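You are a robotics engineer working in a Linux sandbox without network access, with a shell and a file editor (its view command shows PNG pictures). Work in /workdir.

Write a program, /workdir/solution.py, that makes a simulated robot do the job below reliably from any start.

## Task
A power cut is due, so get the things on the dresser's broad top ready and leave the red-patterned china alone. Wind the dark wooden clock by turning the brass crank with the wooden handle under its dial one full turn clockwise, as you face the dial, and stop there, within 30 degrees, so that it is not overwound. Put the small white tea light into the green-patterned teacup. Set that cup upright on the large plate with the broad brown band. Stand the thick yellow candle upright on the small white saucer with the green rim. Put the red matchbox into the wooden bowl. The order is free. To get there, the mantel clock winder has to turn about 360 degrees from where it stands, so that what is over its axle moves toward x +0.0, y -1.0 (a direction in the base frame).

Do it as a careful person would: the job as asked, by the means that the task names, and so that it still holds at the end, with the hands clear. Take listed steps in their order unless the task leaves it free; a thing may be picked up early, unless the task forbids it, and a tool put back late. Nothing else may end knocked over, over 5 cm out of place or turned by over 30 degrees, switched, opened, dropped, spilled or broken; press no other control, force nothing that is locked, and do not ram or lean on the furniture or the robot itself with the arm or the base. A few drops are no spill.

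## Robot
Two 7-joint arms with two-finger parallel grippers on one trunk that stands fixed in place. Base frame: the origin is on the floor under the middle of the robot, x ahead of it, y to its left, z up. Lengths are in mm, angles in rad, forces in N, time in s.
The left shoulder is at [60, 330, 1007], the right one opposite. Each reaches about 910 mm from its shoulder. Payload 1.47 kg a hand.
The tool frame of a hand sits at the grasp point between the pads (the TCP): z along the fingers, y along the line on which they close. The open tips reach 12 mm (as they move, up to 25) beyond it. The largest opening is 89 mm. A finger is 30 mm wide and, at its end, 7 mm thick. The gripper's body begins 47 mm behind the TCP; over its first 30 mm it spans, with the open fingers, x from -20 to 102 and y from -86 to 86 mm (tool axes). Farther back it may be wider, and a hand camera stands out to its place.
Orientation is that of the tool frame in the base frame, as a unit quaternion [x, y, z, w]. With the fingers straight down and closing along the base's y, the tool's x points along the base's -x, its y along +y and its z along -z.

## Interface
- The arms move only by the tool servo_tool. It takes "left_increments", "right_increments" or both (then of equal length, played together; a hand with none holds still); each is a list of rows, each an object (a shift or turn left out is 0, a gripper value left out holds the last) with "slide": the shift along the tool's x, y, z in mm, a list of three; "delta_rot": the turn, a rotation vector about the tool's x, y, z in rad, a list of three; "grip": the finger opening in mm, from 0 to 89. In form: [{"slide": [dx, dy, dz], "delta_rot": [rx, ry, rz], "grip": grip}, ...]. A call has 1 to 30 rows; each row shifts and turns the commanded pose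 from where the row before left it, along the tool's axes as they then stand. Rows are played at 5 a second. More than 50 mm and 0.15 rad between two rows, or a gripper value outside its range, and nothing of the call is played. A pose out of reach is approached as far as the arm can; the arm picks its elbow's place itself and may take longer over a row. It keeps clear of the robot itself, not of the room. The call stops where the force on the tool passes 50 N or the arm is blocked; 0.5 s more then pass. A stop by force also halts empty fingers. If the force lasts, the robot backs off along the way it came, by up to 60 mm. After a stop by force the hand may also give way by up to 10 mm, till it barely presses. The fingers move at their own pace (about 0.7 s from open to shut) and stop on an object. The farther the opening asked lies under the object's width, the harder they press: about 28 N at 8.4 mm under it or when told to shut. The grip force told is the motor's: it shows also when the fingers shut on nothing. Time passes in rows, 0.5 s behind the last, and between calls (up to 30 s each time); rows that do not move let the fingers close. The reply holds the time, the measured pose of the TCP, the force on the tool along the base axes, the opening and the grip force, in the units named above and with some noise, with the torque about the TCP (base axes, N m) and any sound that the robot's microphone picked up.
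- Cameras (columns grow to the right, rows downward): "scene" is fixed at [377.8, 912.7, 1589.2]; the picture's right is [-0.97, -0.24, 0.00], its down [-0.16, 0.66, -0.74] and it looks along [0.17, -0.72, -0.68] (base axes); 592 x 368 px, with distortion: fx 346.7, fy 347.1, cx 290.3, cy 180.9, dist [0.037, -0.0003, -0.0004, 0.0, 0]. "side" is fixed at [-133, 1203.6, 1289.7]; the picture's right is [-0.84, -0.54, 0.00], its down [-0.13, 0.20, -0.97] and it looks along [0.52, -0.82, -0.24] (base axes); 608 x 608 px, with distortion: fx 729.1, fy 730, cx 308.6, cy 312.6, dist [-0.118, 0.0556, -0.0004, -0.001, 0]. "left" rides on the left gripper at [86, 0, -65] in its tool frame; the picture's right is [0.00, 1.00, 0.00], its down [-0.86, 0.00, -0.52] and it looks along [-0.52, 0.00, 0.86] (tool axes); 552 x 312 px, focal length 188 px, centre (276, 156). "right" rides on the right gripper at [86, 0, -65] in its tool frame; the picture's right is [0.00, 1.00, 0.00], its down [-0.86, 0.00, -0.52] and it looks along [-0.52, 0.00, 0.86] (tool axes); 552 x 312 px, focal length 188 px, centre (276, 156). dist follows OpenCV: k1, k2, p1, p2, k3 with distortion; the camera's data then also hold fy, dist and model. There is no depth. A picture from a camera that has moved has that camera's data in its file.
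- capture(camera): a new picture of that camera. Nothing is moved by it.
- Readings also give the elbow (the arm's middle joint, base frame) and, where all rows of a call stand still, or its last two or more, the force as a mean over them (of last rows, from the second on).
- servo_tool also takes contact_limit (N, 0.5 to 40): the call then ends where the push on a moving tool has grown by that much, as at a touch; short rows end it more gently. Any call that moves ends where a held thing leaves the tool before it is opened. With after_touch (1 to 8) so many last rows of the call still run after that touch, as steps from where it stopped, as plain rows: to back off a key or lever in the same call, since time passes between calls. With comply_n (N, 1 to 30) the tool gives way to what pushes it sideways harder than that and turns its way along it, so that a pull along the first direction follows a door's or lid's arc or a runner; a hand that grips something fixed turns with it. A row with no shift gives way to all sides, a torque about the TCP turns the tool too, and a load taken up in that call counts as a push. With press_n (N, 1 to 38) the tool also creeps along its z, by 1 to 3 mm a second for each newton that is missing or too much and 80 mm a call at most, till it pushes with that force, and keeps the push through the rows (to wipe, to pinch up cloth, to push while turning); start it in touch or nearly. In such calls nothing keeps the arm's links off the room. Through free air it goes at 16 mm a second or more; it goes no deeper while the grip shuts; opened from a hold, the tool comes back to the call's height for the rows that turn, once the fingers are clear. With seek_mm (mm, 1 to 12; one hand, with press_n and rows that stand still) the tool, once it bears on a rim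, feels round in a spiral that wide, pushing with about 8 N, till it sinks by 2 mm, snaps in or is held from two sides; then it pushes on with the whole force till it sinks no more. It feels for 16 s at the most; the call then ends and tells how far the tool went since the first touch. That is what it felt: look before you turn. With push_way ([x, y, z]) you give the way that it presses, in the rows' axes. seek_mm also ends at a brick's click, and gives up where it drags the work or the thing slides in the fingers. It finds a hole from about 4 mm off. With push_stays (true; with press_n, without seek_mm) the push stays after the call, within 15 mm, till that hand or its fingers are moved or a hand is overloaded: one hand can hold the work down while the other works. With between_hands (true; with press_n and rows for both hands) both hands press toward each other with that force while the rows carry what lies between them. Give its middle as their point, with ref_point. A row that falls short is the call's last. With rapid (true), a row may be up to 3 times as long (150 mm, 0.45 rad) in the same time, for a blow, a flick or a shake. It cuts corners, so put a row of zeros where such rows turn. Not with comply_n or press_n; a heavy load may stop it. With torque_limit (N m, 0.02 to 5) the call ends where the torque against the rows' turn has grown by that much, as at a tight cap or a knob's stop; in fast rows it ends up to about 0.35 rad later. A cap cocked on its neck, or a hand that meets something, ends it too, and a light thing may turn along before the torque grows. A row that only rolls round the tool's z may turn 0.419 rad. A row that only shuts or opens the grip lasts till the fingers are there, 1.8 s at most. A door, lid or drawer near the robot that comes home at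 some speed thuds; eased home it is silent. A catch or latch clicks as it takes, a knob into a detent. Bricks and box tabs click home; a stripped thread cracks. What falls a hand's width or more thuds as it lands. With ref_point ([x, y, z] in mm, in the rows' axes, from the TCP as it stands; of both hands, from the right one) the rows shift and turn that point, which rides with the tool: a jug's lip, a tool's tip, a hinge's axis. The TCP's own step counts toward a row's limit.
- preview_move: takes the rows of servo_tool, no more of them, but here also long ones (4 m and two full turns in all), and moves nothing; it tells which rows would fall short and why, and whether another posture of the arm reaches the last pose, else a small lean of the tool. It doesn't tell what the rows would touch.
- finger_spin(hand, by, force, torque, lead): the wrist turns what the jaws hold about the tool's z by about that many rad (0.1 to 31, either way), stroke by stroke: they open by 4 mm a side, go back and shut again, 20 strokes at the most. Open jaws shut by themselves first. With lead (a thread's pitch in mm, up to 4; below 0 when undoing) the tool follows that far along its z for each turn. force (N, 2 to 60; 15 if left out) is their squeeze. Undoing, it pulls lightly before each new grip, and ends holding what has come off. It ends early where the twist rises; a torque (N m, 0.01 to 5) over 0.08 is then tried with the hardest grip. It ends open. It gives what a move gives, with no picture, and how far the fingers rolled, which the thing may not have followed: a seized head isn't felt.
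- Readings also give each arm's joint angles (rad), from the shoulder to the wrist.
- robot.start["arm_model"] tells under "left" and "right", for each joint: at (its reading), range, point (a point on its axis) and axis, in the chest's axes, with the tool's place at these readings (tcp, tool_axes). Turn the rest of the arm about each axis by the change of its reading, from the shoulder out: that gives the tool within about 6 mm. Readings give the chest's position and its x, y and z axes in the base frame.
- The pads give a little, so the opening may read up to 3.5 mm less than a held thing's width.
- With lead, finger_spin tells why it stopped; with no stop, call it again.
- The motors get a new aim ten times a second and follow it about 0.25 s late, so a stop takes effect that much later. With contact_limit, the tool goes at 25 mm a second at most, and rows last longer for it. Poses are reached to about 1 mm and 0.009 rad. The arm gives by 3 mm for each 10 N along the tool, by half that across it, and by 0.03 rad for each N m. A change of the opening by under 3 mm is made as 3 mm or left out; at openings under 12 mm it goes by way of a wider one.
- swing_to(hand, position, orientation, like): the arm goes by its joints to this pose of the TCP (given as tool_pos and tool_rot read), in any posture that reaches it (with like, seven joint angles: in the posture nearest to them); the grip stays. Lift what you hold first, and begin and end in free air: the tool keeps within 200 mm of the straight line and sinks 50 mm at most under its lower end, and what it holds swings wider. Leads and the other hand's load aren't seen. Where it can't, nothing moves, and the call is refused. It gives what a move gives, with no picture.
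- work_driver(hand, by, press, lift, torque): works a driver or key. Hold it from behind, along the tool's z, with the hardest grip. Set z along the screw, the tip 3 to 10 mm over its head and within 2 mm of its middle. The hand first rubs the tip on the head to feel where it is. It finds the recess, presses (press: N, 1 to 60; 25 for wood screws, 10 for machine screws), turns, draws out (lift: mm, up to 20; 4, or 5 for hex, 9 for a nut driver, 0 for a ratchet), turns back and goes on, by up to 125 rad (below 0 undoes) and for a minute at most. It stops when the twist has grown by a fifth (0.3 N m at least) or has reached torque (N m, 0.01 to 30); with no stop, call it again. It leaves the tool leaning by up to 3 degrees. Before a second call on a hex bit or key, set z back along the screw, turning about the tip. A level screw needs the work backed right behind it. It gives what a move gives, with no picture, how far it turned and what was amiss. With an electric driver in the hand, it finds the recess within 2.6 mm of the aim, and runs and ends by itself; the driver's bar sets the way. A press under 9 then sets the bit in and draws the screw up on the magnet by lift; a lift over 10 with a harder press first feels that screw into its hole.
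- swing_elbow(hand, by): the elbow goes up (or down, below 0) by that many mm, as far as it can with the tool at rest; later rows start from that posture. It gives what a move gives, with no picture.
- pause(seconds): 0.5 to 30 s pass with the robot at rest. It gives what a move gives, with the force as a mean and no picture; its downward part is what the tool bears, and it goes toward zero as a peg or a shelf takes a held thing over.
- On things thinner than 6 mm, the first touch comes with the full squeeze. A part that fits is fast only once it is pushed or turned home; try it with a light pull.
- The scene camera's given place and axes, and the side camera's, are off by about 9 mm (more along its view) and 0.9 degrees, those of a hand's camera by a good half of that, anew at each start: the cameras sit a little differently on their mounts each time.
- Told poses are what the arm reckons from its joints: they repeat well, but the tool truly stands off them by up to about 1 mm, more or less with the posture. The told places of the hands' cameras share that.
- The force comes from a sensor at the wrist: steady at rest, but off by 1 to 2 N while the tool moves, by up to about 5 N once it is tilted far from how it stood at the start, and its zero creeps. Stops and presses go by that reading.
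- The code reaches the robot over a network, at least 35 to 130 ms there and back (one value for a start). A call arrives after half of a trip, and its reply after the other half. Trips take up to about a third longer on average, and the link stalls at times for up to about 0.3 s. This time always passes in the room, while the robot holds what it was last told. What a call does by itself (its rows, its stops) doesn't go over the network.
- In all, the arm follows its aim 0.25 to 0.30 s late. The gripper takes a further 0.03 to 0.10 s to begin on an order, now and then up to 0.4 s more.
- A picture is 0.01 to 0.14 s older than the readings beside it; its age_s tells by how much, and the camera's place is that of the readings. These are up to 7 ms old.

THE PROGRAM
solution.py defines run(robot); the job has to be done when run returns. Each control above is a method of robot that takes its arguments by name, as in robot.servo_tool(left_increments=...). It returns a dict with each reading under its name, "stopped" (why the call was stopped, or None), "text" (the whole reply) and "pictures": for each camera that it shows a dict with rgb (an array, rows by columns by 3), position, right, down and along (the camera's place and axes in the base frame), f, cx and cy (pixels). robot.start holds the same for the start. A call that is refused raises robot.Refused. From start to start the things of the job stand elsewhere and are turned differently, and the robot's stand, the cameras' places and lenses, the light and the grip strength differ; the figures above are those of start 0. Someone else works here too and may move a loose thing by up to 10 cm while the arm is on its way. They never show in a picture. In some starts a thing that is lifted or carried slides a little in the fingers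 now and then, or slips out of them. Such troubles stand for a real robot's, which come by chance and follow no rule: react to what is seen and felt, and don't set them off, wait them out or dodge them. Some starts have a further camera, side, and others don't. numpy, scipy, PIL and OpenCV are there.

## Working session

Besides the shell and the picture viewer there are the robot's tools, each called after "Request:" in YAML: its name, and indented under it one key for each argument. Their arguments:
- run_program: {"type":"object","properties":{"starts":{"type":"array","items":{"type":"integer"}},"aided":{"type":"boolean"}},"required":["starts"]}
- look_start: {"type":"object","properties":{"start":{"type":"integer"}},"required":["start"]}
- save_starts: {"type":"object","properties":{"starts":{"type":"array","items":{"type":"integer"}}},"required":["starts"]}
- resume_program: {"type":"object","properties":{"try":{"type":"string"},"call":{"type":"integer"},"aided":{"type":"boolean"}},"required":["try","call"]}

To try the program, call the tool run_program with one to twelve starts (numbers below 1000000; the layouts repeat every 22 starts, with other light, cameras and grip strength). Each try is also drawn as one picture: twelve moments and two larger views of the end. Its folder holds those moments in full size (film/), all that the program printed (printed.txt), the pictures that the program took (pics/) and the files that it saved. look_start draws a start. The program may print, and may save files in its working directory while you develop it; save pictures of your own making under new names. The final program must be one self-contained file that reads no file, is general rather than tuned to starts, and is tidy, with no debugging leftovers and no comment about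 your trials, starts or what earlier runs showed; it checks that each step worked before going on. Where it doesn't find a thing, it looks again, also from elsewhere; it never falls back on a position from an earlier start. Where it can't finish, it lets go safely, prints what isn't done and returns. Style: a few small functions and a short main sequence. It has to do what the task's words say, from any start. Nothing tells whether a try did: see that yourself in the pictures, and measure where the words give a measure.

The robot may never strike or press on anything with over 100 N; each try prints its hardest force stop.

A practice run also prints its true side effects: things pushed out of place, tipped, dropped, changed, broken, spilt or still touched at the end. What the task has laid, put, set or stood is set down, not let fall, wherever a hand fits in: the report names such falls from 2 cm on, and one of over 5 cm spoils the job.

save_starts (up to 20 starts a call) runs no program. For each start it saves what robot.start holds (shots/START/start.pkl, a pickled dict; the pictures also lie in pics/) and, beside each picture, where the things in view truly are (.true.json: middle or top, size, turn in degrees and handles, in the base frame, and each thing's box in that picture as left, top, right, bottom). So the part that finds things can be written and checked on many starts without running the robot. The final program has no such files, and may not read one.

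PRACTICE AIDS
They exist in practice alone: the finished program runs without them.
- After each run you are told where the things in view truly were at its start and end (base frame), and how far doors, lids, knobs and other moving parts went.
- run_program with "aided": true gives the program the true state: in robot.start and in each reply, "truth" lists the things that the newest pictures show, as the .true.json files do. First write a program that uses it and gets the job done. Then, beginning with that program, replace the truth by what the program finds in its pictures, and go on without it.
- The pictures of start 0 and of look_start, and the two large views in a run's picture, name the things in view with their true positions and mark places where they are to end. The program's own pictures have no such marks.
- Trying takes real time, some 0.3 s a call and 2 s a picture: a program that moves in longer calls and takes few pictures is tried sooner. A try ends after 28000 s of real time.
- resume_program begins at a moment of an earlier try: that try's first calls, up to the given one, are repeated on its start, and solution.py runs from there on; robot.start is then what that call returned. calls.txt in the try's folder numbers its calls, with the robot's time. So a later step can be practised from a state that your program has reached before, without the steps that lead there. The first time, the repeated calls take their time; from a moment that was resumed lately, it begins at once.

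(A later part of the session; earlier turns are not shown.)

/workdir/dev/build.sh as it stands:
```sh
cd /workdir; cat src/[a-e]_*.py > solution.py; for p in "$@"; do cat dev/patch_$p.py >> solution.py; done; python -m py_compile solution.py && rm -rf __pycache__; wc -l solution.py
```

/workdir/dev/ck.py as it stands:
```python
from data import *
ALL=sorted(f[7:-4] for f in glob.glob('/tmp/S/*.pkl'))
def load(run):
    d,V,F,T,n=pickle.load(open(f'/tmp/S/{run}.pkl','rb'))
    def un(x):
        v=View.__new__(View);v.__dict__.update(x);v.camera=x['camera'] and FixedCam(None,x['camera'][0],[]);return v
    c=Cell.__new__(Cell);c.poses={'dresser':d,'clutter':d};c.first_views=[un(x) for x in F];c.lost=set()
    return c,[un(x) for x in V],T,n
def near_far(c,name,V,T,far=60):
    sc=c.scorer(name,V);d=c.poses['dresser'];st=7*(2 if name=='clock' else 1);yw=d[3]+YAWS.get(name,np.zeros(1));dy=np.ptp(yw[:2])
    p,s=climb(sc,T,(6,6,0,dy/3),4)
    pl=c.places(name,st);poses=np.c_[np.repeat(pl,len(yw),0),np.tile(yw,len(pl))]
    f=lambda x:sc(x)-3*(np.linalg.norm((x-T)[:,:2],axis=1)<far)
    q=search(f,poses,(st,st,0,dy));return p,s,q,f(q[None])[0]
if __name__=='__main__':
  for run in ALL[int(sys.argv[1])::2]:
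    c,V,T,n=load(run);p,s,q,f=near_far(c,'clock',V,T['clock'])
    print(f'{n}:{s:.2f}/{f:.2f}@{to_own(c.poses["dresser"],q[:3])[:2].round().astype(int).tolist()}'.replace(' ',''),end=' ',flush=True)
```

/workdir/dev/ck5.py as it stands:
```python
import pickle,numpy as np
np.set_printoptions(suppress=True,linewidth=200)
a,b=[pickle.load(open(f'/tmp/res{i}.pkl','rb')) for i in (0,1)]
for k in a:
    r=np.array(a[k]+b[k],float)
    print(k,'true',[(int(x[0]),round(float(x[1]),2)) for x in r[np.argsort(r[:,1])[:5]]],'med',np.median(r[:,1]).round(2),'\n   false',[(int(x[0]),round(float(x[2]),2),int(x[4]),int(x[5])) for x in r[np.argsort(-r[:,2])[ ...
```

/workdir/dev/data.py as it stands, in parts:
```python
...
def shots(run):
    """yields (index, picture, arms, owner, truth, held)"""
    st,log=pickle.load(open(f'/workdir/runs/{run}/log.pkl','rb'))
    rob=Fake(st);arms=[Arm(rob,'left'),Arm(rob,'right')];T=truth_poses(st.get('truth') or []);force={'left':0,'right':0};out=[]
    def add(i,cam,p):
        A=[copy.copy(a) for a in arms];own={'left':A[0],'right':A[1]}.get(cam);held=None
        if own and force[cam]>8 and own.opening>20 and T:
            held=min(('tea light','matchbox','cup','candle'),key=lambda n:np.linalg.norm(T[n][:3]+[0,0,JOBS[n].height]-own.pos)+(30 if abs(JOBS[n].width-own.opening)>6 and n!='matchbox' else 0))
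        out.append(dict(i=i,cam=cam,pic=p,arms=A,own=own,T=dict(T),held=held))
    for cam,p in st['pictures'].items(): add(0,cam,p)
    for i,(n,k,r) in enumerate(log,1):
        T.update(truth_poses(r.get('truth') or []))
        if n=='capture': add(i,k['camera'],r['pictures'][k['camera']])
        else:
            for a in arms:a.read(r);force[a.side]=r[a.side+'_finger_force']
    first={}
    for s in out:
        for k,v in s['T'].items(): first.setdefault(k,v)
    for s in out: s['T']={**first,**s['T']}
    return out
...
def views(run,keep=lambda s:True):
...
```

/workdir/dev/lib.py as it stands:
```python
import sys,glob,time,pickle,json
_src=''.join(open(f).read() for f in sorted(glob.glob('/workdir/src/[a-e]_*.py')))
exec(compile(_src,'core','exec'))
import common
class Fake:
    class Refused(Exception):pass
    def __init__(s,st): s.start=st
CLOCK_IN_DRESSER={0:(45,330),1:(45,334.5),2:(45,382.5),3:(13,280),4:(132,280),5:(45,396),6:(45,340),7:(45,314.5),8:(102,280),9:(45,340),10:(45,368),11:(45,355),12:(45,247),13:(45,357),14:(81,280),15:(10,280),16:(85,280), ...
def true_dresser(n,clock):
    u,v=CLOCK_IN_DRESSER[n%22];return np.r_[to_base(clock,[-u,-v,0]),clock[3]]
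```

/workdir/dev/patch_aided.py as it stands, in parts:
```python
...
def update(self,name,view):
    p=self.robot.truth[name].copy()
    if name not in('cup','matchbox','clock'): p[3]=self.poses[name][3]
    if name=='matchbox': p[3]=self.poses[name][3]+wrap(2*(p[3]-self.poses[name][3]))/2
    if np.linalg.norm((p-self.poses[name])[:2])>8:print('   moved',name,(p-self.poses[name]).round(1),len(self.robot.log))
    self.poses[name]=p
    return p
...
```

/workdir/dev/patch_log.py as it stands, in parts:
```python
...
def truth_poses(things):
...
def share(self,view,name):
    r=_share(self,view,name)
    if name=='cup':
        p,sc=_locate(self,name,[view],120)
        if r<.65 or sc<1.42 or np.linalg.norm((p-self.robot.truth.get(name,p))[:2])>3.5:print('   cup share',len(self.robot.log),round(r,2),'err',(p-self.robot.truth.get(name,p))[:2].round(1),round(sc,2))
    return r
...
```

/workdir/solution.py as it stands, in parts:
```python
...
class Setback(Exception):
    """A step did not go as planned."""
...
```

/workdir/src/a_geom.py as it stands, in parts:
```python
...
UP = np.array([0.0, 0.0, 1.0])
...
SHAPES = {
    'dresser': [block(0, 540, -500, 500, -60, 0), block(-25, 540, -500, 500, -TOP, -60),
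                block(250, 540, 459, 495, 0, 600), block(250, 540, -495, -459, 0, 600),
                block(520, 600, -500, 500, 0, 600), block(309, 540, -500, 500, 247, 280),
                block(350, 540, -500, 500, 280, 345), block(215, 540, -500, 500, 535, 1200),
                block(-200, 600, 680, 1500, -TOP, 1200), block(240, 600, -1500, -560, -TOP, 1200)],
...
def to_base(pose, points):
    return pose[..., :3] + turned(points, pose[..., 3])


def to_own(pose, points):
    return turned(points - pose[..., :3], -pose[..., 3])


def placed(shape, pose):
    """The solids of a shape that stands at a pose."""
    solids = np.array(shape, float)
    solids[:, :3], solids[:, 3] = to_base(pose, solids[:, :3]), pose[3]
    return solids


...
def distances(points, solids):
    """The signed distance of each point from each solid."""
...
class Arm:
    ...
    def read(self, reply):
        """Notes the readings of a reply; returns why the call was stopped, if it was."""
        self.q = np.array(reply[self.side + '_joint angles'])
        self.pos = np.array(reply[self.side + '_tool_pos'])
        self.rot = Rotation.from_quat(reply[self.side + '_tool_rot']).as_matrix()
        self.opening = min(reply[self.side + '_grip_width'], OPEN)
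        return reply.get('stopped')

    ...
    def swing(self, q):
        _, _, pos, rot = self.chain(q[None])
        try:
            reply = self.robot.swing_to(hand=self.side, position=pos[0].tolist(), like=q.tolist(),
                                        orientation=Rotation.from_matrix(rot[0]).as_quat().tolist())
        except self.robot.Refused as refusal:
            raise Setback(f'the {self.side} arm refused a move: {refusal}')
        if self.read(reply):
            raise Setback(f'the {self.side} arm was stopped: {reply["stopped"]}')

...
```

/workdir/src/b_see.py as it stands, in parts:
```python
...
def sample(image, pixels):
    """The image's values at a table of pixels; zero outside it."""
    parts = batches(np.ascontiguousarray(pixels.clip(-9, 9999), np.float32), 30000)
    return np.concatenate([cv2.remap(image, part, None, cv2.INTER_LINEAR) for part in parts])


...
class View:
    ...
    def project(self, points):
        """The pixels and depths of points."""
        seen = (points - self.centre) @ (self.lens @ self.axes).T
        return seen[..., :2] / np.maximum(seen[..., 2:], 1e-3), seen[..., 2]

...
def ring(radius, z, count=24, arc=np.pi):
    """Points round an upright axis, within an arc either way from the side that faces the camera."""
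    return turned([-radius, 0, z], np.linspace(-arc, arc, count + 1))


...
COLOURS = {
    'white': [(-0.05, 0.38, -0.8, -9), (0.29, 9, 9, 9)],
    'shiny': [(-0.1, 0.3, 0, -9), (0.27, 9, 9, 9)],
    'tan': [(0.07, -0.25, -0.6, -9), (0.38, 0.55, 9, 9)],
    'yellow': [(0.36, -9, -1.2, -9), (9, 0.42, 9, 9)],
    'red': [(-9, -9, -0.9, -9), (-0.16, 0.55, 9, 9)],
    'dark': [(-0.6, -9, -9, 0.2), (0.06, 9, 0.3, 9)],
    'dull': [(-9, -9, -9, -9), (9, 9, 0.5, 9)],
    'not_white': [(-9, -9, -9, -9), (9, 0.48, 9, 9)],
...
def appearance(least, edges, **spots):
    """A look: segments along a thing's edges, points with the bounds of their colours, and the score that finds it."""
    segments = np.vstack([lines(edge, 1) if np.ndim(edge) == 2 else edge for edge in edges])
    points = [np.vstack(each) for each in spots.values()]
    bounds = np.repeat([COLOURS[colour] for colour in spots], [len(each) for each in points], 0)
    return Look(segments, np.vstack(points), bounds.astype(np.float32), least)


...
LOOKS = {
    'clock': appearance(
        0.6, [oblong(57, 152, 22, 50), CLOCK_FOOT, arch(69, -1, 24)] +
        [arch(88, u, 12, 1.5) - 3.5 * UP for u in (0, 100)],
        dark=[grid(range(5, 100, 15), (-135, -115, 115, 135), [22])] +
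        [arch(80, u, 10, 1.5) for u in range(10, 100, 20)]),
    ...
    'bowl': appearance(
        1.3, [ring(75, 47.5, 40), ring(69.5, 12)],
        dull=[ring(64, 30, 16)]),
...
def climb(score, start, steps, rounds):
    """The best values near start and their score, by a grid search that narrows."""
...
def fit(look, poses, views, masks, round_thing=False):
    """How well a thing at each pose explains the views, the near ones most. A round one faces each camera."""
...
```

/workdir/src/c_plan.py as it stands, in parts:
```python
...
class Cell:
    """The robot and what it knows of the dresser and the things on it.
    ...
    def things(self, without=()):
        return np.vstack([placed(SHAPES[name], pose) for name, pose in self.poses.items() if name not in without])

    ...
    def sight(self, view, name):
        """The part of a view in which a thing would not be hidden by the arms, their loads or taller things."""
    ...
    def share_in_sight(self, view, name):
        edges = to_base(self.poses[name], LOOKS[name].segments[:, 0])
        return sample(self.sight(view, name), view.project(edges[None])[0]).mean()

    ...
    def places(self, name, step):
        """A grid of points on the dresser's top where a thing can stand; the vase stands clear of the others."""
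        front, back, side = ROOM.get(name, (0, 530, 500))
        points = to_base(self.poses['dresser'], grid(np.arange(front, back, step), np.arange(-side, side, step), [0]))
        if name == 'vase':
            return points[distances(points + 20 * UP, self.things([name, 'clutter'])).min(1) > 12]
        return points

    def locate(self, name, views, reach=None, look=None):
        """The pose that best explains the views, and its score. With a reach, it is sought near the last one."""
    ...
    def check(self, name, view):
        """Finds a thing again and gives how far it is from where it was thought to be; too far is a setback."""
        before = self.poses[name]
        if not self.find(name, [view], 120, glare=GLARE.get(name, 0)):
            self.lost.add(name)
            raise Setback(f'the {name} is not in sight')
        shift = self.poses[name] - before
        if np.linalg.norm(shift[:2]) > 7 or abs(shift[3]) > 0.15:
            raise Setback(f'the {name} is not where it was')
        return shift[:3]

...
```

View /tmp/a.png

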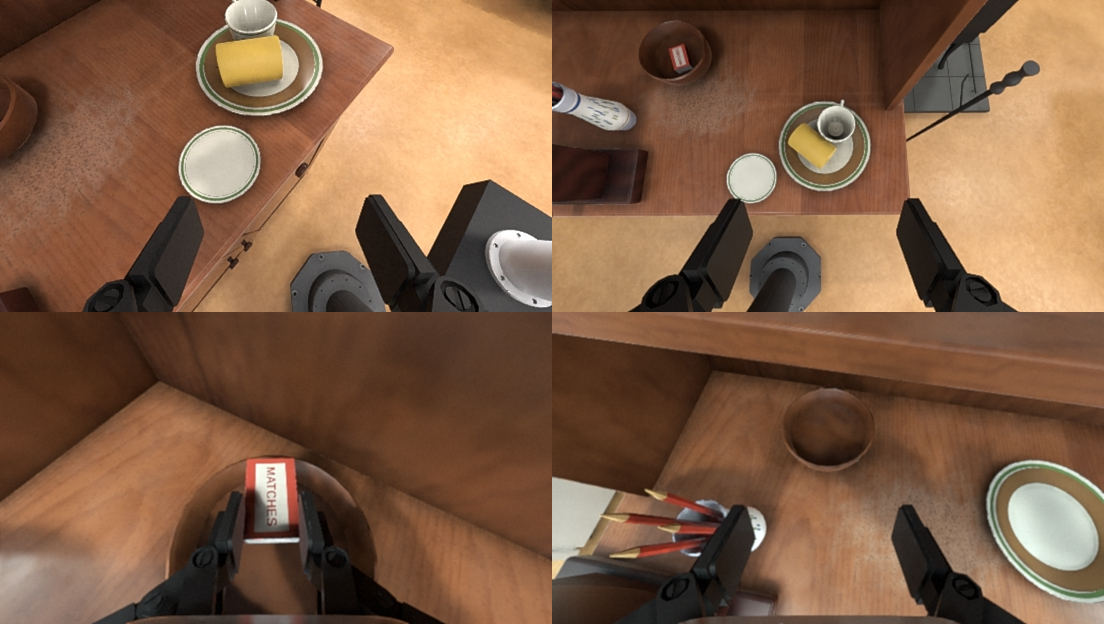

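```bash
cd /workdir/dev && cat > bw.py <<'EOF'
"""crops of every hand view that shows the bowl, with the masks, for tuning its look"""
from data import *
runs=[r for r in sorted(f.split('/')[-2] for f in glob.glob('/workdir/runs/0*/log.pkl')) if r>='014']
out=[]
for run in runs[int(sys.argv[1])::2]:
    n=int(run.split('start')[1]);S=[s for s in shots(run) if s['i']>0 and s['own']]
    keep={s['i'] for s in S[:3]+S[-3:]}|{s['i'] for s in S if s['held']=='matchbox'}
    for s in [s for s in views(run,lambda s:s['i'] in keep) if s['i'] in keep]:
        v=s['v'];T=s['T'];c=Cell.__new__(Cell);c.poses={'dresser':true_dresser(n,T['clock']),**{k:x for k,x in T.items() if k!='crank'}}
        if c.share_in_sight(v,'bowl')<.3:continue
        m=c.sight(v,'bowl');p,sc=climb(lambda x:fit(LOOKS['bowl'],x,[v],[m],True),T['bowl'],(3,3,0,0),3)
        away=p[:3]-v.centre;f=np.r_[p[:3],np.arctan2(away[1],away[0])];row={}
        for k,pts in dict(wall=ring(64,30,32),far=-ring(64,-30,16,1.4),floor=ring(35,8,16),out=ring(100,0,32),near=ring(72,25,12,1.0)).items():
            px=v.project(to_base(f,pts)[None])[0];ok=sample(m,px)[0]>.9
            row[k]=np.median(sample(v.colour,px)[0][ok],0)-np.median(v.woods[:7],0) if ok.sum()>4 else np.full(4,np.nan)
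        out.append((run,s['i'],s['held'],sc,np.linalg.norm(away),row))
pickle.dump(out,open(f'/tmp/res{sys.argv[1]}.pkl','wb'))
EOF
(python bw.py 0 & python bw.py 1; wait); python - <<'EOF'
import pickle,numpy as np
np.set_printoptions(suppress=True,linewidth=200)
A=sum([pickle.load(open(f'/tmp/res{i}.pkl','rb')) for i in (0,1)],[])
for lab,B in (('held',[a for a in A if a[2]]),('far',[a for a in A if not a[2]])):
    print(lab,len(B),np.percentile([b[3] for b in B],[0,5,25,50,90]).round(2),[(b[0][9:],b[1],round(float(b[3]),2)) for b in sorted(B,key=lambda b:b[3])[:6]])
for k in A[0][5]:print(k,*np.nanpercentile([a[5][k] for a in A],[3,50,97],axis=0).T.round(2))
for k in ('wall','far','near'):print(k,'-out',*np.nanpercentile([a[5][k]-a[5]['out'] for a in A],[3,50,97],axis=0).T.round(2))
EOF
```

```text
held 51 [1.4  1.44 1.48 1.5  1.54] [('107', 125, 1.4), ('45', 46, 1.43), ('39', 58, 1.44), ('107', 59, 1.44), ('85', 85, 1.44), ('63', 70, 1.45)]
far 262 [0.53 1.36 1.41 1.44 1.5 ] [('107', 235, 0.53), ('63', 171, 1.18), ('45', 11, 1.2), ('72', 11, 1.25), ('45', 169, 1.27), ('45', 11, 1.32)]
wall [-0.05 -0.03 -0.01] [-0.2  -0.04  0.08] [-0.82 -0.34 -0.04] [-0.18  0.02  0.16]
far [-0.18 -0.03  0.01] [-0.39 -0.07  0.03] [-1.57 -0.34 -0.02] [-0.28 -0.02  0.19]
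floor [-0.15 -0.02  0.01] [-0.15 -0.02  0.21] [-0.66 -0.31  0.09] [-0.11  0.05  0.54]
out [-0.03  0.    0.02] [-0.11  0.04  0.16] [-0.52 -0.04  0.24] [-0.12  0.05  0.21]
near [-0.06 -0.04  0.  ] [-0.18  0.03  0.19] [-0.69 -0.16  0.18] [-0.14  0.1   0.27]
wall -out [-0.05 -0.04  0.01] [-0.23 -0.08  0.03] [-0.6  -0.28 -0.07] [-0.23 -0.03  0.11]
far -out [-0.16 -0.04  0.02] [-0.32 -0.13  0.  ] [-1.33 -0.3  -0.1 ] [-0.31 -0.08  0.18]
near -out [-0.06 -0.04  0.01] [-0.12 -0.02  0.14] [-0.48 -0.13  0.17] [-0.12  0.05  0.19]
```

```bash
cd /workdir/dev && cat > rp.py <<'EOF'
"""replays a logged run (refusals inferred) and calls a hook at each find"""
from data import *
class Stop(BaseException):pass
class Rp:
    class Refused(Exception):pass
    def __init__(s,run):s.start,s.log=pickle.load(open(f'/workdir/runs/{run}/log.pkl','rb'));s.i=0;s.truth=truth_poses(s.start.get('truth',[]))
    def __getattr__(s,name):
        def call(**k):
            n,kk,r=s.log[s.i]
            if name=='swing_to' and (n!=name or np.abs(np.subtract(k['like'],kk['like'])).max()>1e-2):raise s.Refused('x')
            if n!=name:raise Stop(s.i,n,name)
            s.i+=1;s.truth.update(truth_poses(r.get('truth') or []));return r
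        return call
EOF
cat > bw2.py <<'EOF'
from rp import *
_f=Cell.find
def find(c,name,views,reach=None,look=None,glare=0):
    if name=='bowl':
        T=c.robot.truth['bowl'];print(c.robot.i,'before',(c.poses[name]-T)[:3].round(),'cam',views[0].camera.offset,Rotation.from_matrix(views[0].camera.tilt).as_rotvec().round(3),np.round(views[0].woods[:7],2)[:,2].astype(float).round(2))
        for v in views:
            m=c.sight(v,name);p,s=climb(lambda x:fit(LOOKS[name],x,[v],[m],True),T,(3,3,3,0),4);q,t=climb(lambda x:fit(LOOKS[name],x,[v],[m],True),T,(3,3,0,0),4)
            print('   ',(p-T)[:3].round(),round(s,2),(q-T)[:2].round(),round(t,2),'share',round(c.share_in_sight(v,name),2),'dist',round(np.linalg.norm(v.centre-T[:3])))
        if c.robot.i>88:raise Stop
    return _f(c,name,views,reach,look,glare)
Cell.find=find
try:run(Rp('029_start107'))
except Stop as e:print(e)
EOF
python bw2.py
```

```text
21 before [  6. -12.   0.] cam [ 3.  1. -9.] [ 0.006 -0.005  0.   ] [3.7  3.99 4.19 4.29 3.91]
    [ -1. -11.  -3.] 1.46 [ 0. -8.] 1.45 share 0.67 dist 587
    [ 4. -4.  2.] 1.46 [ 4. -6.] 1.45 share 1.0 dist 570
    [-4. -2.  4.] 1.38 [-6.  6.] 1.34 share 0.45 dist 784
    [-11.  11.  -2.] 0.93 [-11.  11.] 0.91 share 0.0 dist 701
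matchbox: the right arm refused a move: x
59 before [ 5. -9.  0.] cam [ 3.  0. -9.] [ 0.006 -0.005  0.   ] [3.7  3.99 4.19 4.29 3.91 3.51 3.53]
    [ 3.  6. -3.] 1.21 [5. 4.] 1.2 share 0.57 dist 199
matchbox: the bowl is not in sight
matchbox: the bowl is nowhere to be seen
89 before [ 5. -9.  0.] cam [ 3.  0. -9.] [ 0.006 -0.005  0.   ] [3.7  3.99 4.19 4.29 3.91 3.51 3.53]
    [-0.  2.  8.] 1.5 [ 2. -6.] 1.49 share 1.0 dist 362
    [ 6. -2. -9.] 0.66 [5. 3.] 0.62 share 1.0 dist 361
    [ 2. -4.  2.] 1.49 [ 4. -4.] 1.48 share 1.0 dist 362
```

```bash
cd /workdir/dev && cat > bwv.py <<'EOF'
COLOURS['w1']=[(-0.2,-0.6,-9,-9),(0.08,0.3,9,9)]
COLOURS['w2']=[(-0.3,-9,-9,-9),(0.1,0.4,9,0.45)]
COLOURS['w3']=[(-9,-9,-9,-9),(0.1,0.45,9,9)]
E=[ring(75,47.5,40),ring(69.5,12)]
VAR={k:appearance(0,E,**{k:[ring(64,30,16)]}) for k in('dull','w1','w2','w3')}
EOF
cat > bw.py <<'EOF'
from ck import *
exec(open('bwv.py').read())
runs=[r for r in sorted(f.split('/')[-2] for f in glob.glob('/workdir/runs/0*/log.pkl')) if r>='014']
out=[]
for run in runs[int(sys.argv[1])::2]:
    n=int(run.split('start')[1]);S=[s for s in shots(run) if s['i']>0 and s['own']]
    keep={s['i'] for s in S[:3]+S[-3:]}|{s['i'] for s in S if s['held']=='matchbox' or n==107}
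    for s in [s for s in views(run,lambda s:s['i'] in keep) if s['i'] in keep]:
        v=s['v'];T=s['T'];c=Cell.__new__(Cell);c.poses={'dresser':true_dresser(n,T['clock']),**{k:x for k,x in T.items() if k!='crank'}}
        if c.share_in_sight(v,'bowl')<.4:continue
        m=c.sight(v,'bowl');out.append((n,s['i'],s['held'],[climb(lambda x:fit(l,x,[v],[m],True),T['bowl'],(3,3,0,0),3)[1] for l in VAR.values()]))
res={k:[] for k in VAR}
for run in ALL[int(sys.argv[1])::2]:
    c,V,T,n=load(run);c.poses['clock']=T['clock'];c.poses['plate']=T['plate']
    for k,l in VAR.items():
        LOOKS['bowl']=l;p,s,q,f=near_far(c,'bowl',V,T['bowl'],40);res[k].append((n,s,f,np.linalg.norm((p-T['bowl'])[:2]),*to_own(c.poses['dresser'],q[:3])[:2]))
pickle.dump(res,open(f'/tmp/res{sys.argv[1]}.pkl','wb'));pickle.dump(out,open(f'/tmp/out{sys.argv[1]}.pkl','wb'))
EOF
cat > bw5.py <<'EOF'
import pickle,numpy as np
A=sum([pickle.load(open(f'/tmp/out{i}.pkl','rb')) for i in (0,1)],[]);S=np.array([a[3] for a in A])
for j in range(S.shape[1]):print(j,np.percentile(S[:,j],[2,5,25,50]).round(2),[(A[i][0],A[i][1],A[i][2] and 'H',round(float(S[i,j]),2)) for i in np.argsort(S[:,j])[:6]])
EOF
(python bw.py 0 & python bw.py 1; wait); python ck5.py; python bw5.py
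```

```text
dull true [(45, 1.31), (45, 1.31), (45, 1.32), (39, 1.32), (39, 1.32)] med 1.4 
   false [(68, 1.28, 182, 418), (46, 1.27, 187, 418), (27, 1.27, 179, 435), (71, 1.26, 182, 421)] margin [0.09 0.1  0.11 0.12] err 12.8
w1 true [(107, 1.11), (33, 1.15), (62, 1.16), (36, 1.16), (45, 1.19)] med 1.28 
   false [(68, 1.28, 181, 417), (46, 1.27, 187, 418), (27, 1.27, 179, 435), (70, 1.25, 255, 311)] margin [-0.04 -0.02 -0.02 -0.01] err 18.0
w2 true [(107, 1.17), (45, 1.22), (45, 1.23), (45, 1.23), (42, 1.24)] med 1.32 
   false [(68, 1.28, 182, 418), (46, 1.27, 187, 418), (27, 1.27, 179, 435), (70, 1.26, 255, 311)] margin [0.01 0.01 0.02 0.03] err 18.8
w3 true [(107, 1.25), (33, 1.27), (45, 1.3), (45, 1.3), (36, 1.31)] med 1.38 
   false [(68, 1.28, 182, 418), (46, 1.27, 187, 418), (27, 1.27, 179, 435), (70, 1.26, 255, 311)] margin [0.08 0.09 0.09 0.1 ] err 12.9
0 [1.33 1.36 1.42 1.45] [(107, 235, None, 0.53), (107, 86, None, 0.63), (45, 11, None, 1.2), (72, 11, None, 1.25), (45, 169, None, 1.27), (107, 227, None, 1.32)]
1 [1.18 1.22 1.3  1.36] [(45, 169, None, 0.9), (45, 129, None, 1.09), (45, 11, None, 1.11), (45, 203, None, 1.13), (45, 11, None, 1.15), (42, 49, 'H', 1.18)]
2 [1.24 1.27 1.35 1.41] [(45, 129, None, 1.06), (55, 52, 'H', 1.14), (45, 169, None, 1.19), (45, 11, None, 1.2), (69, 55, 'H', 1.22), (107, 125, 'H', 1.22)]
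3 [1.3  1.34 1.4  1.44] [(72, 11, None, 1.25), (45, 11, None, 1.25), (45, 169, None, 1.26), (43, 171, None, 1.27), (67, 136, None, 1.3), (58, 13, None, 1.3)]
```

```bash
cd /workdir/dev && cat > bwv.py <<'EOF'
COLOURS['w1']=[(-9,-9,-9,-9),(9,9,.7,9)]
COLOURS['w2']=[(-9,-9,-9,-9),(9,9,.9,9)]
COLOURS['w3']=[(-9,-9,-9,-9),(9,9,9,9)]
E=[ring(75,47.5,40),ring(69.5,12)]
VAR={k:appearance(0,E,**{k:[ring(64,30,16)]}) for k in('w1','w2','w3')}
EOF
sed -i 's/c.poses\[.plate.\]=T\[.plate.\]/&\n    _p=Cell.places;c.places=lambda n,s:(P:=_p(c,n,s))[distances(P+20*UP,placed(SHAPES["clock"],T["clock"])).min(1)>55]/' bw.py; (python bw.py 0 & python bw.py 1; wait); python ck5.py; python bw5.py
```

```text
w1 true [(45, 1.31), (45, 1.32), (39, 1.32), (45, 1.32), (39, 1.32)] med 1.4 
   false [(28, 1.23, 313, 469), (28, 1.22, 314, 470), (50, 1.22, 300, 488), (28, 1.21, 314, 468)] margin [0.13 0.13 0.13 0.14] err 12.8
w2 true [(45, 1.31), (45, 1.32), (39, 1.32), (45, 1.32), (39, 1.32)] med 1.4 
   false [(48, 1.4, 290, -315), (70, 1.39, 316, -345), (36, 1.33, 342, -242), (14, 1.33, 339, -244)] margin [-0.01  0.02  0.03  0.05] err 12.8
w3 true [(45, 1.31), (45, 1.32), (39, 1.32), (45, 1.32), (39, 1.32)] med 1.4 
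   false [(38, 1.52, 196, -282), (105, 1.51, 200, -270), (35, 1.5, 150, -220), (57, 1.5, 162, -212)] margin [-0.15 -0.15 -0.15 -0.13] err 12.8
0 [1.34 1.36 1.42 1.45] [(72, 11, None, 1.25), (45, 11, None, 1.25), (45, 169, None, 1.27), (107, 235, None, 1.31), (107, 227, None, 1.32), (45, 11, None, 1.32)]
1 [1.34 1.36 1.42 1.45] [(72, 11, None, 1.25), (45, 11, None, 1.25), (45, 169, None, 1.27), (107, 227, None, 1.32), (45, 11, None, 1.32), (107, 13, None, 1.33)]
2 [1.34 1.36 1.42 1.45] [(72, 11, None, 1.25), (45, 11, None, 1.25), (45, 169, None, 1.27), (107, 227, None, 1.32), (45, 11, None, 1.32), (107, 13, None, 1.33)]
```

```bash
cd /workdir && python - <<'EOF'
p='src/b_see.py';s=open(p).read()
s=s.replace("'dull': [(-9, -9, -9, -9), (9, 9, 0.5, 9)]","'dull': [(-9, -9, -9, -9), (9, 9, 0.7, 9)]")
s=s.replace("        1.3, [ring(75, 47.5, 40)","        1.27, [ring(75, 47.5, 40)")
open(p,'w').write(s)
p='src/c_plan.py';s=open(p).read()
s=s.replace("""can stand; the vase stands clear of the others.\"\"\"""","""can stand without overlapping others.\"\"\"""")
s=s.replace("""self.things([name, 'clutter'])).min(1) > 12]
""","""self.things([name, 'clutter'])).min(1) > 12]
        if name == 'bowl':
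            return points[distances(points + 20 * UP, placed(SHAPES['clock'], self.poses['clock'])).min(1) > 50]
""")
open(p,'w').write(s)
p='dev/patch_log.py';s=open(p).read()
s=s.replace("cup share","cup share").replace("if r<.65 or sc<1.42 or np.linalg.norm((p-self.robot.truth.get(name,p))[:2])>3.5:","if sc<1.35 or np.linalg.norm((p-self.robot.truth.get(name,p))[:2])>4.5:")
open(p,'w').write(s)
EOF
cd dev; cat > mb.py <<'EOF'
from data import *
ims=[]
for run,idx in (('029_start85',(47,)),('029_start110',(8,13,17)),('029_start107',(227,)),('016_start61',(10,13))):
  S=[s for s in shots(run) if s['i']>0 and s['own']];keep={min(S,key=lambda s:abs(s['i']-j))['i'] for j in idx}
  for s in [s for s in views(run,lambda s:s['i'] in keep) if s['i'] in keep]:
    v=s['v'];T=s['T']['matchbox'];L=LOOKS['matchbox'];p,sc=climb(lambda x:fit(L,x,[v],[v.free]),T,(3,3,0,.05),3)
    px=v.project(to_base(p,L.spots)[None])[0];col=sample(v.colour,px)[0]-np.median(v.woods[:7],0);c=px[0].mean(0)
    if not(0<c[0]<552 and 0<c[1]<312):continue
    print(run,s['i'],round(sc,2),'red',*np.percentile(col[:20,:3],[10,50,90],axis=0).T.round(2),'white',np.median(col[20:,:3],0).round(2))
    ims.append(cv2.resize(cv2.getRectSubPix(s['pic']['rgb'][...,::-1].copy(),(70,70),tuple(map(float,c))),(175,175),interpolation=cv2.INTER_CUBIC))
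cv2.imwrite('/tmp/a.png',np.hstack(ims))
EOF
python mb.py
```

```text
029_start85 47 0.76 red [-0.37 -0.21  0.08] [0.17 0.36 0.75] [-0.35  0.77  1.14] white [0.09 0.75 1.16]
029_start110 9 1.38 red [-0.33 -0.26 -0.18] [0.03 0.26 0.36] [0.19 0.4  0.53] white [-0.01  0.61  0.81]
029_start110 11 1.15 red [-0.26 -0.23 -0.13] [0.12 0.27 0.42] [0.24 0.37 0.55] white [-0.01  0.6   0.81]
029_start110 17 -0.43 red [-0.11 -0.08 -0.04] [0.35 0.46 0.54] [0.14 0.44 0.56] white [-0.05  0.51  0.58]
029_start107 227 0.28 red [-0.22 -0.02  0.05] [0.21 0.5  0.72] [-3.91 -0.22  0.51] white [-0.02  0.52  0.7 ]
016_start61 8 0.46 red [-0.19 -0.16 -0.07] [0.23 0.37 0.53] [0.43 0.65 0.91] white [-0.03  0.58  0.98]
016_start61 12 0.08 red [-0.18 -0.14 -0.03] [0.1  0.15 0.55] [0.25 0.37 0.96] white [-0.1   0.41  0.74]
```

View /tmp/a.png

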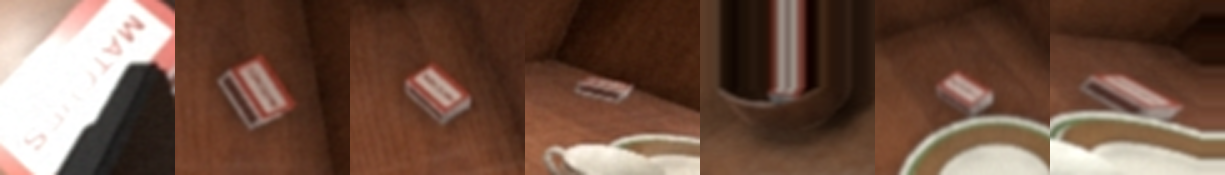

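```bash
cd /workdir && python - <<'EOF'
p='src/c_plan.py';s=open(p).read()
s=s.replace("""            self.lost.add(name)
            raise Setback(f'the {name} is not in sight')""","""            self.lost.add(name)
            self.shunned.append(view.camera.arm.rot)
            raise Setback(f'the {name} is not in sight')""")
open(p,'w').write(s)
EOF
sh dev/build.sh; awk 'length>120{print FILENAME": "FNR": "length}' solution.py; md5sum solution.py; rm -rf dev/src_030; cp -r src dev/src_030
```

```text
1265 solution.py
56c6a0108578501e962e1c8357e74c9b  solution.py
```

Request:
run_program:
  starts: [112,113,114,115,116,117,118,119,120,121]

```text
start 112: the program ran to its end; ended at 251 s after 136 calls; force stops 0; side effects: none; picture: runs/030_start112/film.png
truly, at the start (base frame, mm): mantel clock winder middle [789.0, 106.0, 951.0], turned to 0.0 degrees (shut 0.0, open 360.0); tea light middle [694.0, -95.0, 907.0], turned 33.0 degrees; teacup middle [584.0, -245.0, 932.0], turned -35.0 degrees; brown-rimmed plate middle [455.0, -406.0, 908.0], turned -46.0 degrees; candle middle [405.0, -596.0, 945.0], turned 20.0 degrees; saucer middle [575.0, -238.0, 905.0], turned -37.0 degrees; matchbox middle [275.0, -525.0, 908.0], turned -150.0 degrees; wooden dish middle [748.0, -321.0, 923.0], turned 119.0 degrees
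truly, at the end (base frame, mm): mantel clock winder middle [793.0, 109.0, 952.0], turned to 371.1 degrees (shut 0.0, open 360.0); tea light middle [458.0, -408.0, 918.0], turned 7.0 degrees; teacup middle [469.0, -411.0, 932.0], turned -21.0 degrees; brown-rimmed plate middle [455.0, -406.0, 908.0], turned -46.0 degrees; candle middle [575.0, -238.0, 949.0], turned 10.0 degrees; saucer middle [575.0, -238.0, 905.0], turned -37.0 degrees; matchbox middle [749.0, -321.0, 916.0], turned -10.0 degrees; wooden dish middle [748.0, -321.0, 923.0], turned 119.0 degrees; teacup middle [557.0, -729.0, 1202.0], turned -165.0 degrees; saucer middle [568.0, -726.0, 1176.0], turned -116.0 degrees
truly, parts that move: mantel clock winder turns from 0 (shut) to 360 (open) degrees: 0 at the start, 0 to 371.1 on the way, 371.1 at the end; dresser left drawer slides from 0 (shut) to 336 (open) mm: 0 at the start, 0 to 0 on the way, 0 at the end; dresser right drawer slides from 0 (shut) to 336 (open) mm: 0 at the start, 0 to 0 on the way, 0 at the end
candle: the saucer is not where it was
All done.

start 113: the program ran to its end; ended at 326 s after 185 calls; force stops 0; side effects: none; picture: runs/030_start113/film.png
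truly, at the start (base frame, mm): mantel clock winder middle [452.0, 230.0, 951.0], turned to 0.0 degrees (shut 0.0, open 360.0); tea light middle [584.0, -36.0, 907.0], turned -6.0 degrees; teacup middle [554.0, -163.0, 932.0], turned 10.0 degrees; brown-rimmed plate middle [618.0, -330.0, 908.0], turned 0.0 degrees; candle middle [650.0, -520.0, 945.0], turned -54.0 degrees; saucer middle [543.0, -165.0, 905.0], turned 8.0 degrees; matchbox middle [779.0, -478.0, 908.0], turned 150.0 degrees; wooden dish middle [856.0, -13.0, 923.0], turned 99.0 degrees; mantel clock middle [548.0, 230.0, 1022.0], turned -90.0 degrees; pencil middle [670.0, 150.0, 993.0], turned 180.0 degrees; pencil middle [683.0, 137.0, 993.0], turned -90.0 degrees; pencil middle [683.0, 163.0, 993.0], turned 90.0 degrees; pencil middle [696.0, 150.0, 993.0], turned 0.0 degrees; pencil vase middle [683.0, 150.0, 963.0], turned 0.0 degrees
truly, at the end (base frame, mm): mantel clock winder middle [452.0, 229.0, 951.0], turned to 357.1 degrees (shut 0.0, open 360.0); tea light middle [620.0, -330.0, 918.0], turned -65.0 degrees; teacup middle [631.0, -333.0, 932.0], turned -17.0 degrees; brown-rimmed plate middle [618.0, -330.0, 908.0], turned 0.0 degrees; candle middle [544.0, -166.0, 949.0], turned -74.0 degrees; saucer middle [543.0, -165.0, 905.0], turned 8.0 degrees; matchbox middle [871.0, -6.0, 916.0], turned -154.0 degrees; wooden dish middle [856.0, -13.0, 923.0], turned 99.0 degrees
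truly, parts that move: mantel clock winder turns from 0 (shut) to 360 (open) degrees: 0 at the start, 0 to 357.1 on the way, 357.1 at the end; dresser left drawer slides from 0 (shut) to 336 (open) mm: 0 at the start, 0 to 0 on the way, 0 at the end; dresser right drawer slides from 0 (shut) to 336 (open) mm: 0 at the start, 0 to 0 on the way, 0 at the end
candle: the saucer is not where it was
All done.

start 114: the program ran to its end; ended at 225 s after 141 calls; force stops 0; side effects: none; picture: runs/030_start114/film.png
truly, at the start (base frame, mm): mantel clock winder middle [571.0, 230.0, 951.0], turned to 0.0 degrees (shut 0.0, open 360.0); tea light middle [540.0, -81.0, 907.0], turned -8.0 degrees; teacup middle [673.0, -163.0, 932.0], turned 10.0 degrees; brown-rimmed plate middle [806.0, -402.0, 908.0], turned 14.0 degrees; candle middle [626.0, -522.0, 945.0], turned 62.0 degrees; saucer middle [662.0, -165.0, 905.0], turned 8.0 degrees; matchbox middle [558.0, -425.0, 908.0], turned 128.0 degrees; wooden dish middle [886.0, -21.0, 923.0], turned -34.0 degrees; mantel clock middle [667.0, 230.0, 1022.0], turned -90.0 degrees
truly, at the end (base frame, mm): mantel clock winder middle [571.0, 226.0, 952.0], turned to 351.3 degrees (shut 0.0, open 360.0); tea light middle [807.0, -402.0, 918.0], turned -37.0 degrees; teacup middle [818.0, -406.0, 932.0], turned -19.0 degrees; brown-rimmed plate middle [806.0, -402.0, 908.0], turned 14.0 degrees; candle middle [662.0, -166.0, 949.0], turned 141.0 degrees; saucer middle [662.0, -165.0, 905.0], turned 8.0 degrees; matchbox middle [886.0, -22.0, 916.0], turned -160.0 degrees; wooden dish middle [886.0, -21.0, 923.0], turned -34.0 degrees
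truly, parts that move: mantel clock winder turns from 0 (shut) to 360 (open) degrees: 0 at the start, 0 to 351.3 on the way, 351.3 at the end; dresser left drawer slides from 0 (shut) to 336 (open) mm: 0 at the start, 0 to 0 on the way, 0 at the end; dresser right drawer slides from 0 (shut) to 336 (open) mm: 0 at the start, 0 to 0 on the way, 0 at the end
tea light: the cup is not where it was
candle: the saucer is not where it was
All done.

start 115: the program ran to its end; ended at 233 s after 138 calls; force stops 0; side effects: none; picture: runs/030_start115/film.png
truly, at the start (base frame, mm): mantel clock winder middle [728.0, 44.0, 951.0], turned to 0.0 degrees (shut 0.0, open 360.0); tea light middle [631.0, -164.0, 907.0], turned -16.0 degrees; teacup middle [523.0, -306.0, 932.0], turned -35.0 degrees; brown-rimmed plate middle [400.0, -473.0, 908.0], turned 59.0 degrees; candle middle [290.0, -619.0, 945.0], turned -109.0 degrees; saucer middle [513.0, -300.0, 905.0], turned -37.0 degrees; matchbox middle [522.0, -622.0, 908.0], turned -141.0 degrees; wooden dish middle [716.0, -399.0, 923.0], turned -81.0 degrees; teacup middle [589.0, -698.0, 1202.0], turned -162.0 degrees; saucer middle [600.0, -694.0, 1176.0], turned -125.0 degrees; saucer middle [497.0, -797.0, 1176.0], turned -116.0 degrees; teacup middle [691.0, -595.0, 1202.0], turned -165.0 degrees; saucer middle [702.0, -592.0, 1176.0], turned -73.0 degrees; dresser right drawer middle [418.0, -548.0, 769.0], slid to 0.0 (shut 0.0, open 336.0)
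truly, at the end (base frame, mm): mantel clock winder middle [727.0, 43.0, 951.0], turned to 357.3 degrees (shut 0.0, open 360.0); tea light middle [401.0, -474.0, 918.0], turned -50.0 degrees; teacup middle [409.0, -482.0, 932.0], turned -40.0 degrees; brown-rimmed plate middle [400.0, -473.0, 908.0], turned 59.0 degrees; candle middle [513.0, -301.0, 949.0], turned -55.0 degrees; saucer middle [513.0, -300.0, 905.0], turned -37.0 degrees; matchbox middle [715.0, -400.0, 916.0], turned -110.0 degrees; wooden dish middle [716.0, -399.0, 923.0], turned -81.0 degrees; saucer middle [497.0, -797.0, 1176.0], turned -116.0 degrees
truly, parts that move: mantel clock winder turns from 0 (shut) to 360 (open) degrees: 0 at the start, 0 to 357.3 on the way, 357.3 at the end; dresser right drawer slides from 0 (shut) to 336 (open) mm: 0 at the start, 0 to 0 on the way, 0 at the end; dresser left drawer slides from 0 (shut) to 336 (open) mm: 0 at the start, 0 to 0 on the way, 0 at the end
All done.

start 116: the program ran to its end; ended at 228 s after 137 calls; force stops 0; side effects: none; picture: runs/030_start116/film.png
truly, at the start (base frame, mm): mantel clock winder middle [584.0, 790.0, 951.0], turned to 0.0 degrees (shut 0.0, open 360.0); tea light middle [691.0, 597.0, 907.0], turned -115.0 degrees; teacup middle [686.0, 397.0, 932.0], turned 10.0 degrees; brown-rimmed plate middle [750.0, 230.0, 908.0], turned 0.0 degrees; candle middle [774.0, -19.0, 945.0], turned 1.0 degrees; saucer middle [675.0, 395.0, 905.0], turned 8.0 degrees; matchbox middle [896.0, 163.0, 908.0], turned -103.0 degrees; wooden dish middle [882.0, 536.0, 923.0], turned 15.0 degrees
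truly, at the end (base frame, mm): mantel clock winder middle [584.0, 787.0, 952.0], turned to 351.8 degrees (shut 0.0, open 360.0); tea light middle [752.0, 228.0, 918.0], turned -171.0 degrees; teacup middle [763.0, 228.0, 932.0], turned -1.0 degrees; brown-rimmed plate middle [750.0, 230.0, 908.0], turned 0.0 degrees; candle middle [677.0, 396.0, 949.0], turned 41.0 degrees; saucer middle [675.0, 395.0, 905.0], turned 8.0 degrees; matchbox middle [882.0, 536.0, 916.0], turned -80.0 degrees; wooden dish middle [882.0, 536.0, 923.0], turned 15.0 degrees
truly, parts that move: mantel clock winder turns from 0 (shut) to 360 (open) degrees: 0 at the start, 0 to 351.8 on the way, 351.8 at the end; dresser left drawer slides from 0 (shut) to 336 (open) mm: 0 at the start, 0 to 0 on the way, 0 at the end; dresser right drawer slides from 0 (shut) to 336 (open) mm: 0 at the start, 0 to 0 on the way, 0 at the end
candle: the saucer is not where it was
All done.

start 117: the program ran to its end; ended at 230 s after 142 calls; force stops 0; side effects: none; picture: runs/030_start117/film.png
truly, at the start (base frame, mm): mantel clock winder middle [741.0, 58.0, 951.0], turned to 0.0 degrees (shut 0.0, open 360.0); tea light middle [572.0, -153.0, 907.0], turned 178.0 degrees; teacup middle [536.0, -293.0, 932.0], turned -35.0 degrees; brown-rimmed plate middle [553.0, -618.0, 908.0], turned 125.0 degrees; candle middle [347.0, -564.0, 945.0], turned -32.0 degrees; saucer middle [527.0, -286.0, 905.0], turned -37.0 degrees; matchbox middle [356.0, -371.0, 908.0], turned -114.0 degrees; wooden dish middle [751.0, -391.0, 923.0], turned 25.0 degrees
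truly, at the end (base frame, mm): mantel clock winder middle [741.0, 57.0, 951.0], turned to 359.1 degrees (shut 0.0, open 360.0); tea light middle [555.0, -620.0, 918.0], turned 116.0 degrees; teacup middle [563.0, -628.0, 932.0], turned -40.0 degrees; brown-rimmed plate middle [553.0, -618.0, 908.0], turned 125.0 degrees; candle middle [528.0, -286.0, 949.0], turned 8.0 degrees; saucer middle [527.0, -286.0, 905.0], turned -37.0 degrees; matchbox middle [751.0, -392.0, 916.0], turned -40.0 degrees; wooden dish middle [751.0, -391.0, 923.0], turned 25.0 degrees; teacup middle [557.0, -729.0, 1202.0], turned -165.0 degrees; saucer middle [568.0, -726.0, 1176.0], turned -116.0 degrees
truly, parts that move: mantel clock winder turns from 0 (shut) to 360 (open) degrees: 0 at the start, 0 to 359.1 on the way, 359.1 at the end; dresser right drawer slides from 0 (shut) to 336 (open) mm: 0 at the start, 0 to 0 on the way, 0 at the end; dresser left drawer slides from 0 (shut) to 336 (open) mm: 0 at the start, 0 to 0 on the way, 0 at the end
All done.

start 118: the program ran to its end; ended at 299 s after 165 calls; force stops 0; side effects: none; picture: runs/030_start118/film.png
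truly, at the start (base frame, mm): mantel clock winder middle [541.0, 330.0, 951.0], turned to 0.0 degrees (shut 0.0, open 360.0); tea light middle [524.0, -130.0, 907.0], turned 150.0 degrees; teacup middle [643.0, -63.0, 932.0], turned 10.0 degrees; brown-rimmed plate middle [707.0, -230.0, 908.0], turned 0.0 degrees; candle middle [528.0, -264.0, 945.0], turned -140.0 degrees; saucer middle [632.0, -65.0, 905.0], turned 8.0 degrees; matchbox middle [849.0, -378.0, 908.0], turned 90.0 degrees; wooden dish middle [822.0, 93.0, 923.0], turned 94.0 degrees; mantel clock middle [637.0, 330.0, 1022.0], turned -90.0 degrees; pencil middle [759.0, 250.0, 993.0], turned 180.0 degrees
truly, at the end (base frame, mm): mantel clock winder middle [541.0, 326.0, 952.0], turned to 351.6 degrees (shut 0.0, open 360.0); tea light middle [710.0, -230.0, 918.0], turned 117.0 degrees; teacup middle [719.0, -225.0, 932.0], turned 32.0 degrees; brown-rimmed plate middle [707.0, -230.0, 908.0], turned 0.0 degrees; candle middle [633.0, -66.0, 949.0], turned -121.0 degrees; saucer middle [632.0, -65.0, 905.0], turned 8.0 degrees; matchbox middle [829.0, 94.0, 916.0], turned -150.0 degrees; wooden dish middle [822.0, 93.0, 923.0], turned 94.0 degrees
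truly, parts that move: mantel clock winder turns from 0 (shut) to 360 (open) degrees: 0 at the start, 0 to 351.6 on the way, 351.6 at the end; dresser left drawer slides from 0 (shut) to 336 (open) mm: 0 at the start, 0 to 0 on the way, 0 at the end; dresser right drawer slides from 0 (shut) to 336 (open) mm: 0 at the start, 0 to 0 on the way, 0 at the end
matchbox: the right hand fell short
matchbox: the matchbox is not where it was
All done.

start 119: the program ran to its end; ended at 271 s after 165 calls; force stops 0; side effects: none; picture: runs/030_start119/film.png
truly, at the start (base frame, mm): mantel clock winder middle [484.0, 290.0, 951.0], turned to 0.0 degrees (shut 0.0, open 360.0); tea light middle [552.0, 65.0, 907.0], turned -35.0 degrees; teacup middle [586.0, -103.0, 932.0], turned 10.0 degrees; brown-rimmed plate middle [784.0, -268.0, 908.0], turned -82.0 degrees; candle middle [537.0, -493.0, 945.0], turned 174.0 degrees; saucer middle [575.0, -105.0, 905.0], turned 8.0 degrees; matchbox middle [785.0, -466.0, 908.0], turned 88.0 degrees; wooden dish middle [784.0, 23.0, 923.0], turned 148.0 degrees; mantel clock middle [580.0, 290.0, 1022.0], turned -90.0 degrees
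truly, at the end (base frame, mm): mantel clock winder middle [484.0, 287.0, 952.0], turned to 351.6 degrees (shut 0.0, open 360.0); tea light middle [786.0, -270.0, 918.0], turned -85.0 degrees; teacup middle [797.0, -272.0, 932.0], turned -8.0 degrees; brown-rimmed plate middle [784.0, -268.0, 908.0], turned -81.0 degrees; candle middle [573.0, -107.0, 949.0], turned -126.0 degrees; saucer middle [575.0, -105.0, 905.0], turned 8.0 degrees; matchbox middle [789.0, 24.0, 916.0], turned -161.0 degrees; wooden dish middle [784.0, 23.0, 923.0], turned 148.0 degrees
truly, parts that move: mantel clock winder turns from 0 (shut) to 360 (open) degrees: 0 at the start, 0 to 351.6 on the way, 351.6 at the end; dresser right drawer slides from 0 (shut) to 336 (open) mm: 0 at the start, 0 to 0 on the way, 0 at the end; dresser left drawer slides from 0 (shut) to 336 (open) mm: 0 at the start, 0 to 0 on the way, 0 at the end
candle: the saucer is not where it was
All done.

start 120: the program ran to its end; ended at 251 s after 152 calls; force stops 0; side effects: none; picture: runs/030_start120/film.png
truly, at the start (base frame, mm): mantel clock winder middle [708.0, 24.0, 951.0], turned to 0.0 degrees (shut 0.0, open 360.0); tea light middle [606.0, -265.0, 907.0], turned -135.0 degrees; teacup middle [503.0, -326.0, 932.0], turned -35.0 degrees; brown-rimmed plate middle [366.0, -505.0, 908.0], turned 38.0 degrees; candle middle [212.0, -643.0, 945.0], turned -116.0 degrees; saucer middle [494.0, -319.0, 905.0], turned -37.0 degrees; matchbox middle [531.0, -686.0, 908.0], turned 69.0 degrees; wooden dish middle [791.0, -517.0, 923.0], turned -40.0 degrees
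truly, at the end (base frame, mm): mantel clock winder middle [707.0, 24.0, 951.0], turned to 356.9 degrees (shut 0.0, open 360.0); tea light middle [366.0, -506.0, 918.0], turned 172.0 degrees; teacup middle [376.0, -514.0, 932.0], turned -40.0 degrees; brown-rimmed plate middle [366.0, -505.0, 908.0], turned 38.0 degrees; candle middle [494.0, -320.0, 949.0], turned -1.0 degrees; saucer middle [494.0, -319.0, 905.0], turned -37.0 degrees; matchbox middle [792.0, -518.0, 916.0], turned 150.0 degrees; wooden dish middle [791.0, -517.0, 923.0], turned -40.0 degrees; teacup middle [486.0, -800.0, 1202.0], turned -165.0 degrees; saucer middle [497.0, -797.0, 1176.0], turned -116.0 degrees; drinking glass middle [439.0, -756.0, 1520.0], turned -111.0 degrees
truly, parts that move: mantel clock winder turns from 0 (shut) to 360 (open) degrees: 0 at the start, 0 to 356.9 on the way, 356.9 at the end; dresser right drawer slides from 0 (shut) to 336 (open) mm: 0 at the start, 0 to 0 on the way, 0 at the end; dresser left drawer slides from 0 (shut) to 336 (open) mm: 0 at the start, 0 to 0 on the way, 0 at the end
tea light: the cup is not where it was
candle: the saucer is not where it was
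All done.

start 121: the program ran to its end; ended at 313 s after 178 calls; force stops 0; side effects: none; picture: runs/030_start121/film.png
truly, at the start (base frame, mm): mantel clock winder middle [484.0, 505.0, 951.0], turned to 0.0 degrees (shut 0.0, open 360.0); tea light middle [552.0, 247.0, 907.0], turned 68.0 degrees; teacup middle [586.0, 112.0, 932.0], turned 10.0 degrees; brown-rimmed plate middle [848.0, -69.0, 908.0], turned -119.0 degrees; candle middle [694.0, -326.0, 945.0], turned -168.0 degrees; saucer middle [575.0, 110.0, 905.0], turned 8.0 degrees; matchbox middle [650.0, -237.0, 908.0], turned 176.0 degrees; wooden dish middle [879.0, 299.0, 923.0], turned 79.0 degrees; mantel clock middle [580.0, 505.0, 1022.0], turned -90.0 degrees
truly, at the end (base frame, mm): mantel clock winder middle [484.0, 503.0, 951.0], turned to 355.0 degrees (shut 0.0, open 360.0); tea light middle [849.0, -69.0, 918.0], turned 91.0 degrees; teacup middle [861.0, -71.0, 932.0], turned -8.0 degrees; brown-rimmed plate middle [848.0, -69.0, 908.0], turned -119.0 degrees; candle middle [576.0, 110.0, 949.0], turned -127.0 degrees; saucer middle [575.0, 110.0, 905.0], turned 8.0 degrees; matchbox middle [881.0, 301.0, 916.0], turned -170.0 degrees; wooden dish middle [879.0, 299.0, 923.0], turned 79.0 degrees
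truly, parts that move: mantel clock winder turns from 0 (shut) to 360 (open) degrees: 0 at the start, 0 to 355 on the way, 355 at the end; dresser left drawer slides from 0 (shut) to 336 (open) mm: 0 at the start, 0 to 0 on the way, 0 at the end; dresser right drawer slides from 0 (shut) to 336 (open) mm: 0 at the start, 0 to 0 on the way, 0 at the end
All done.
```

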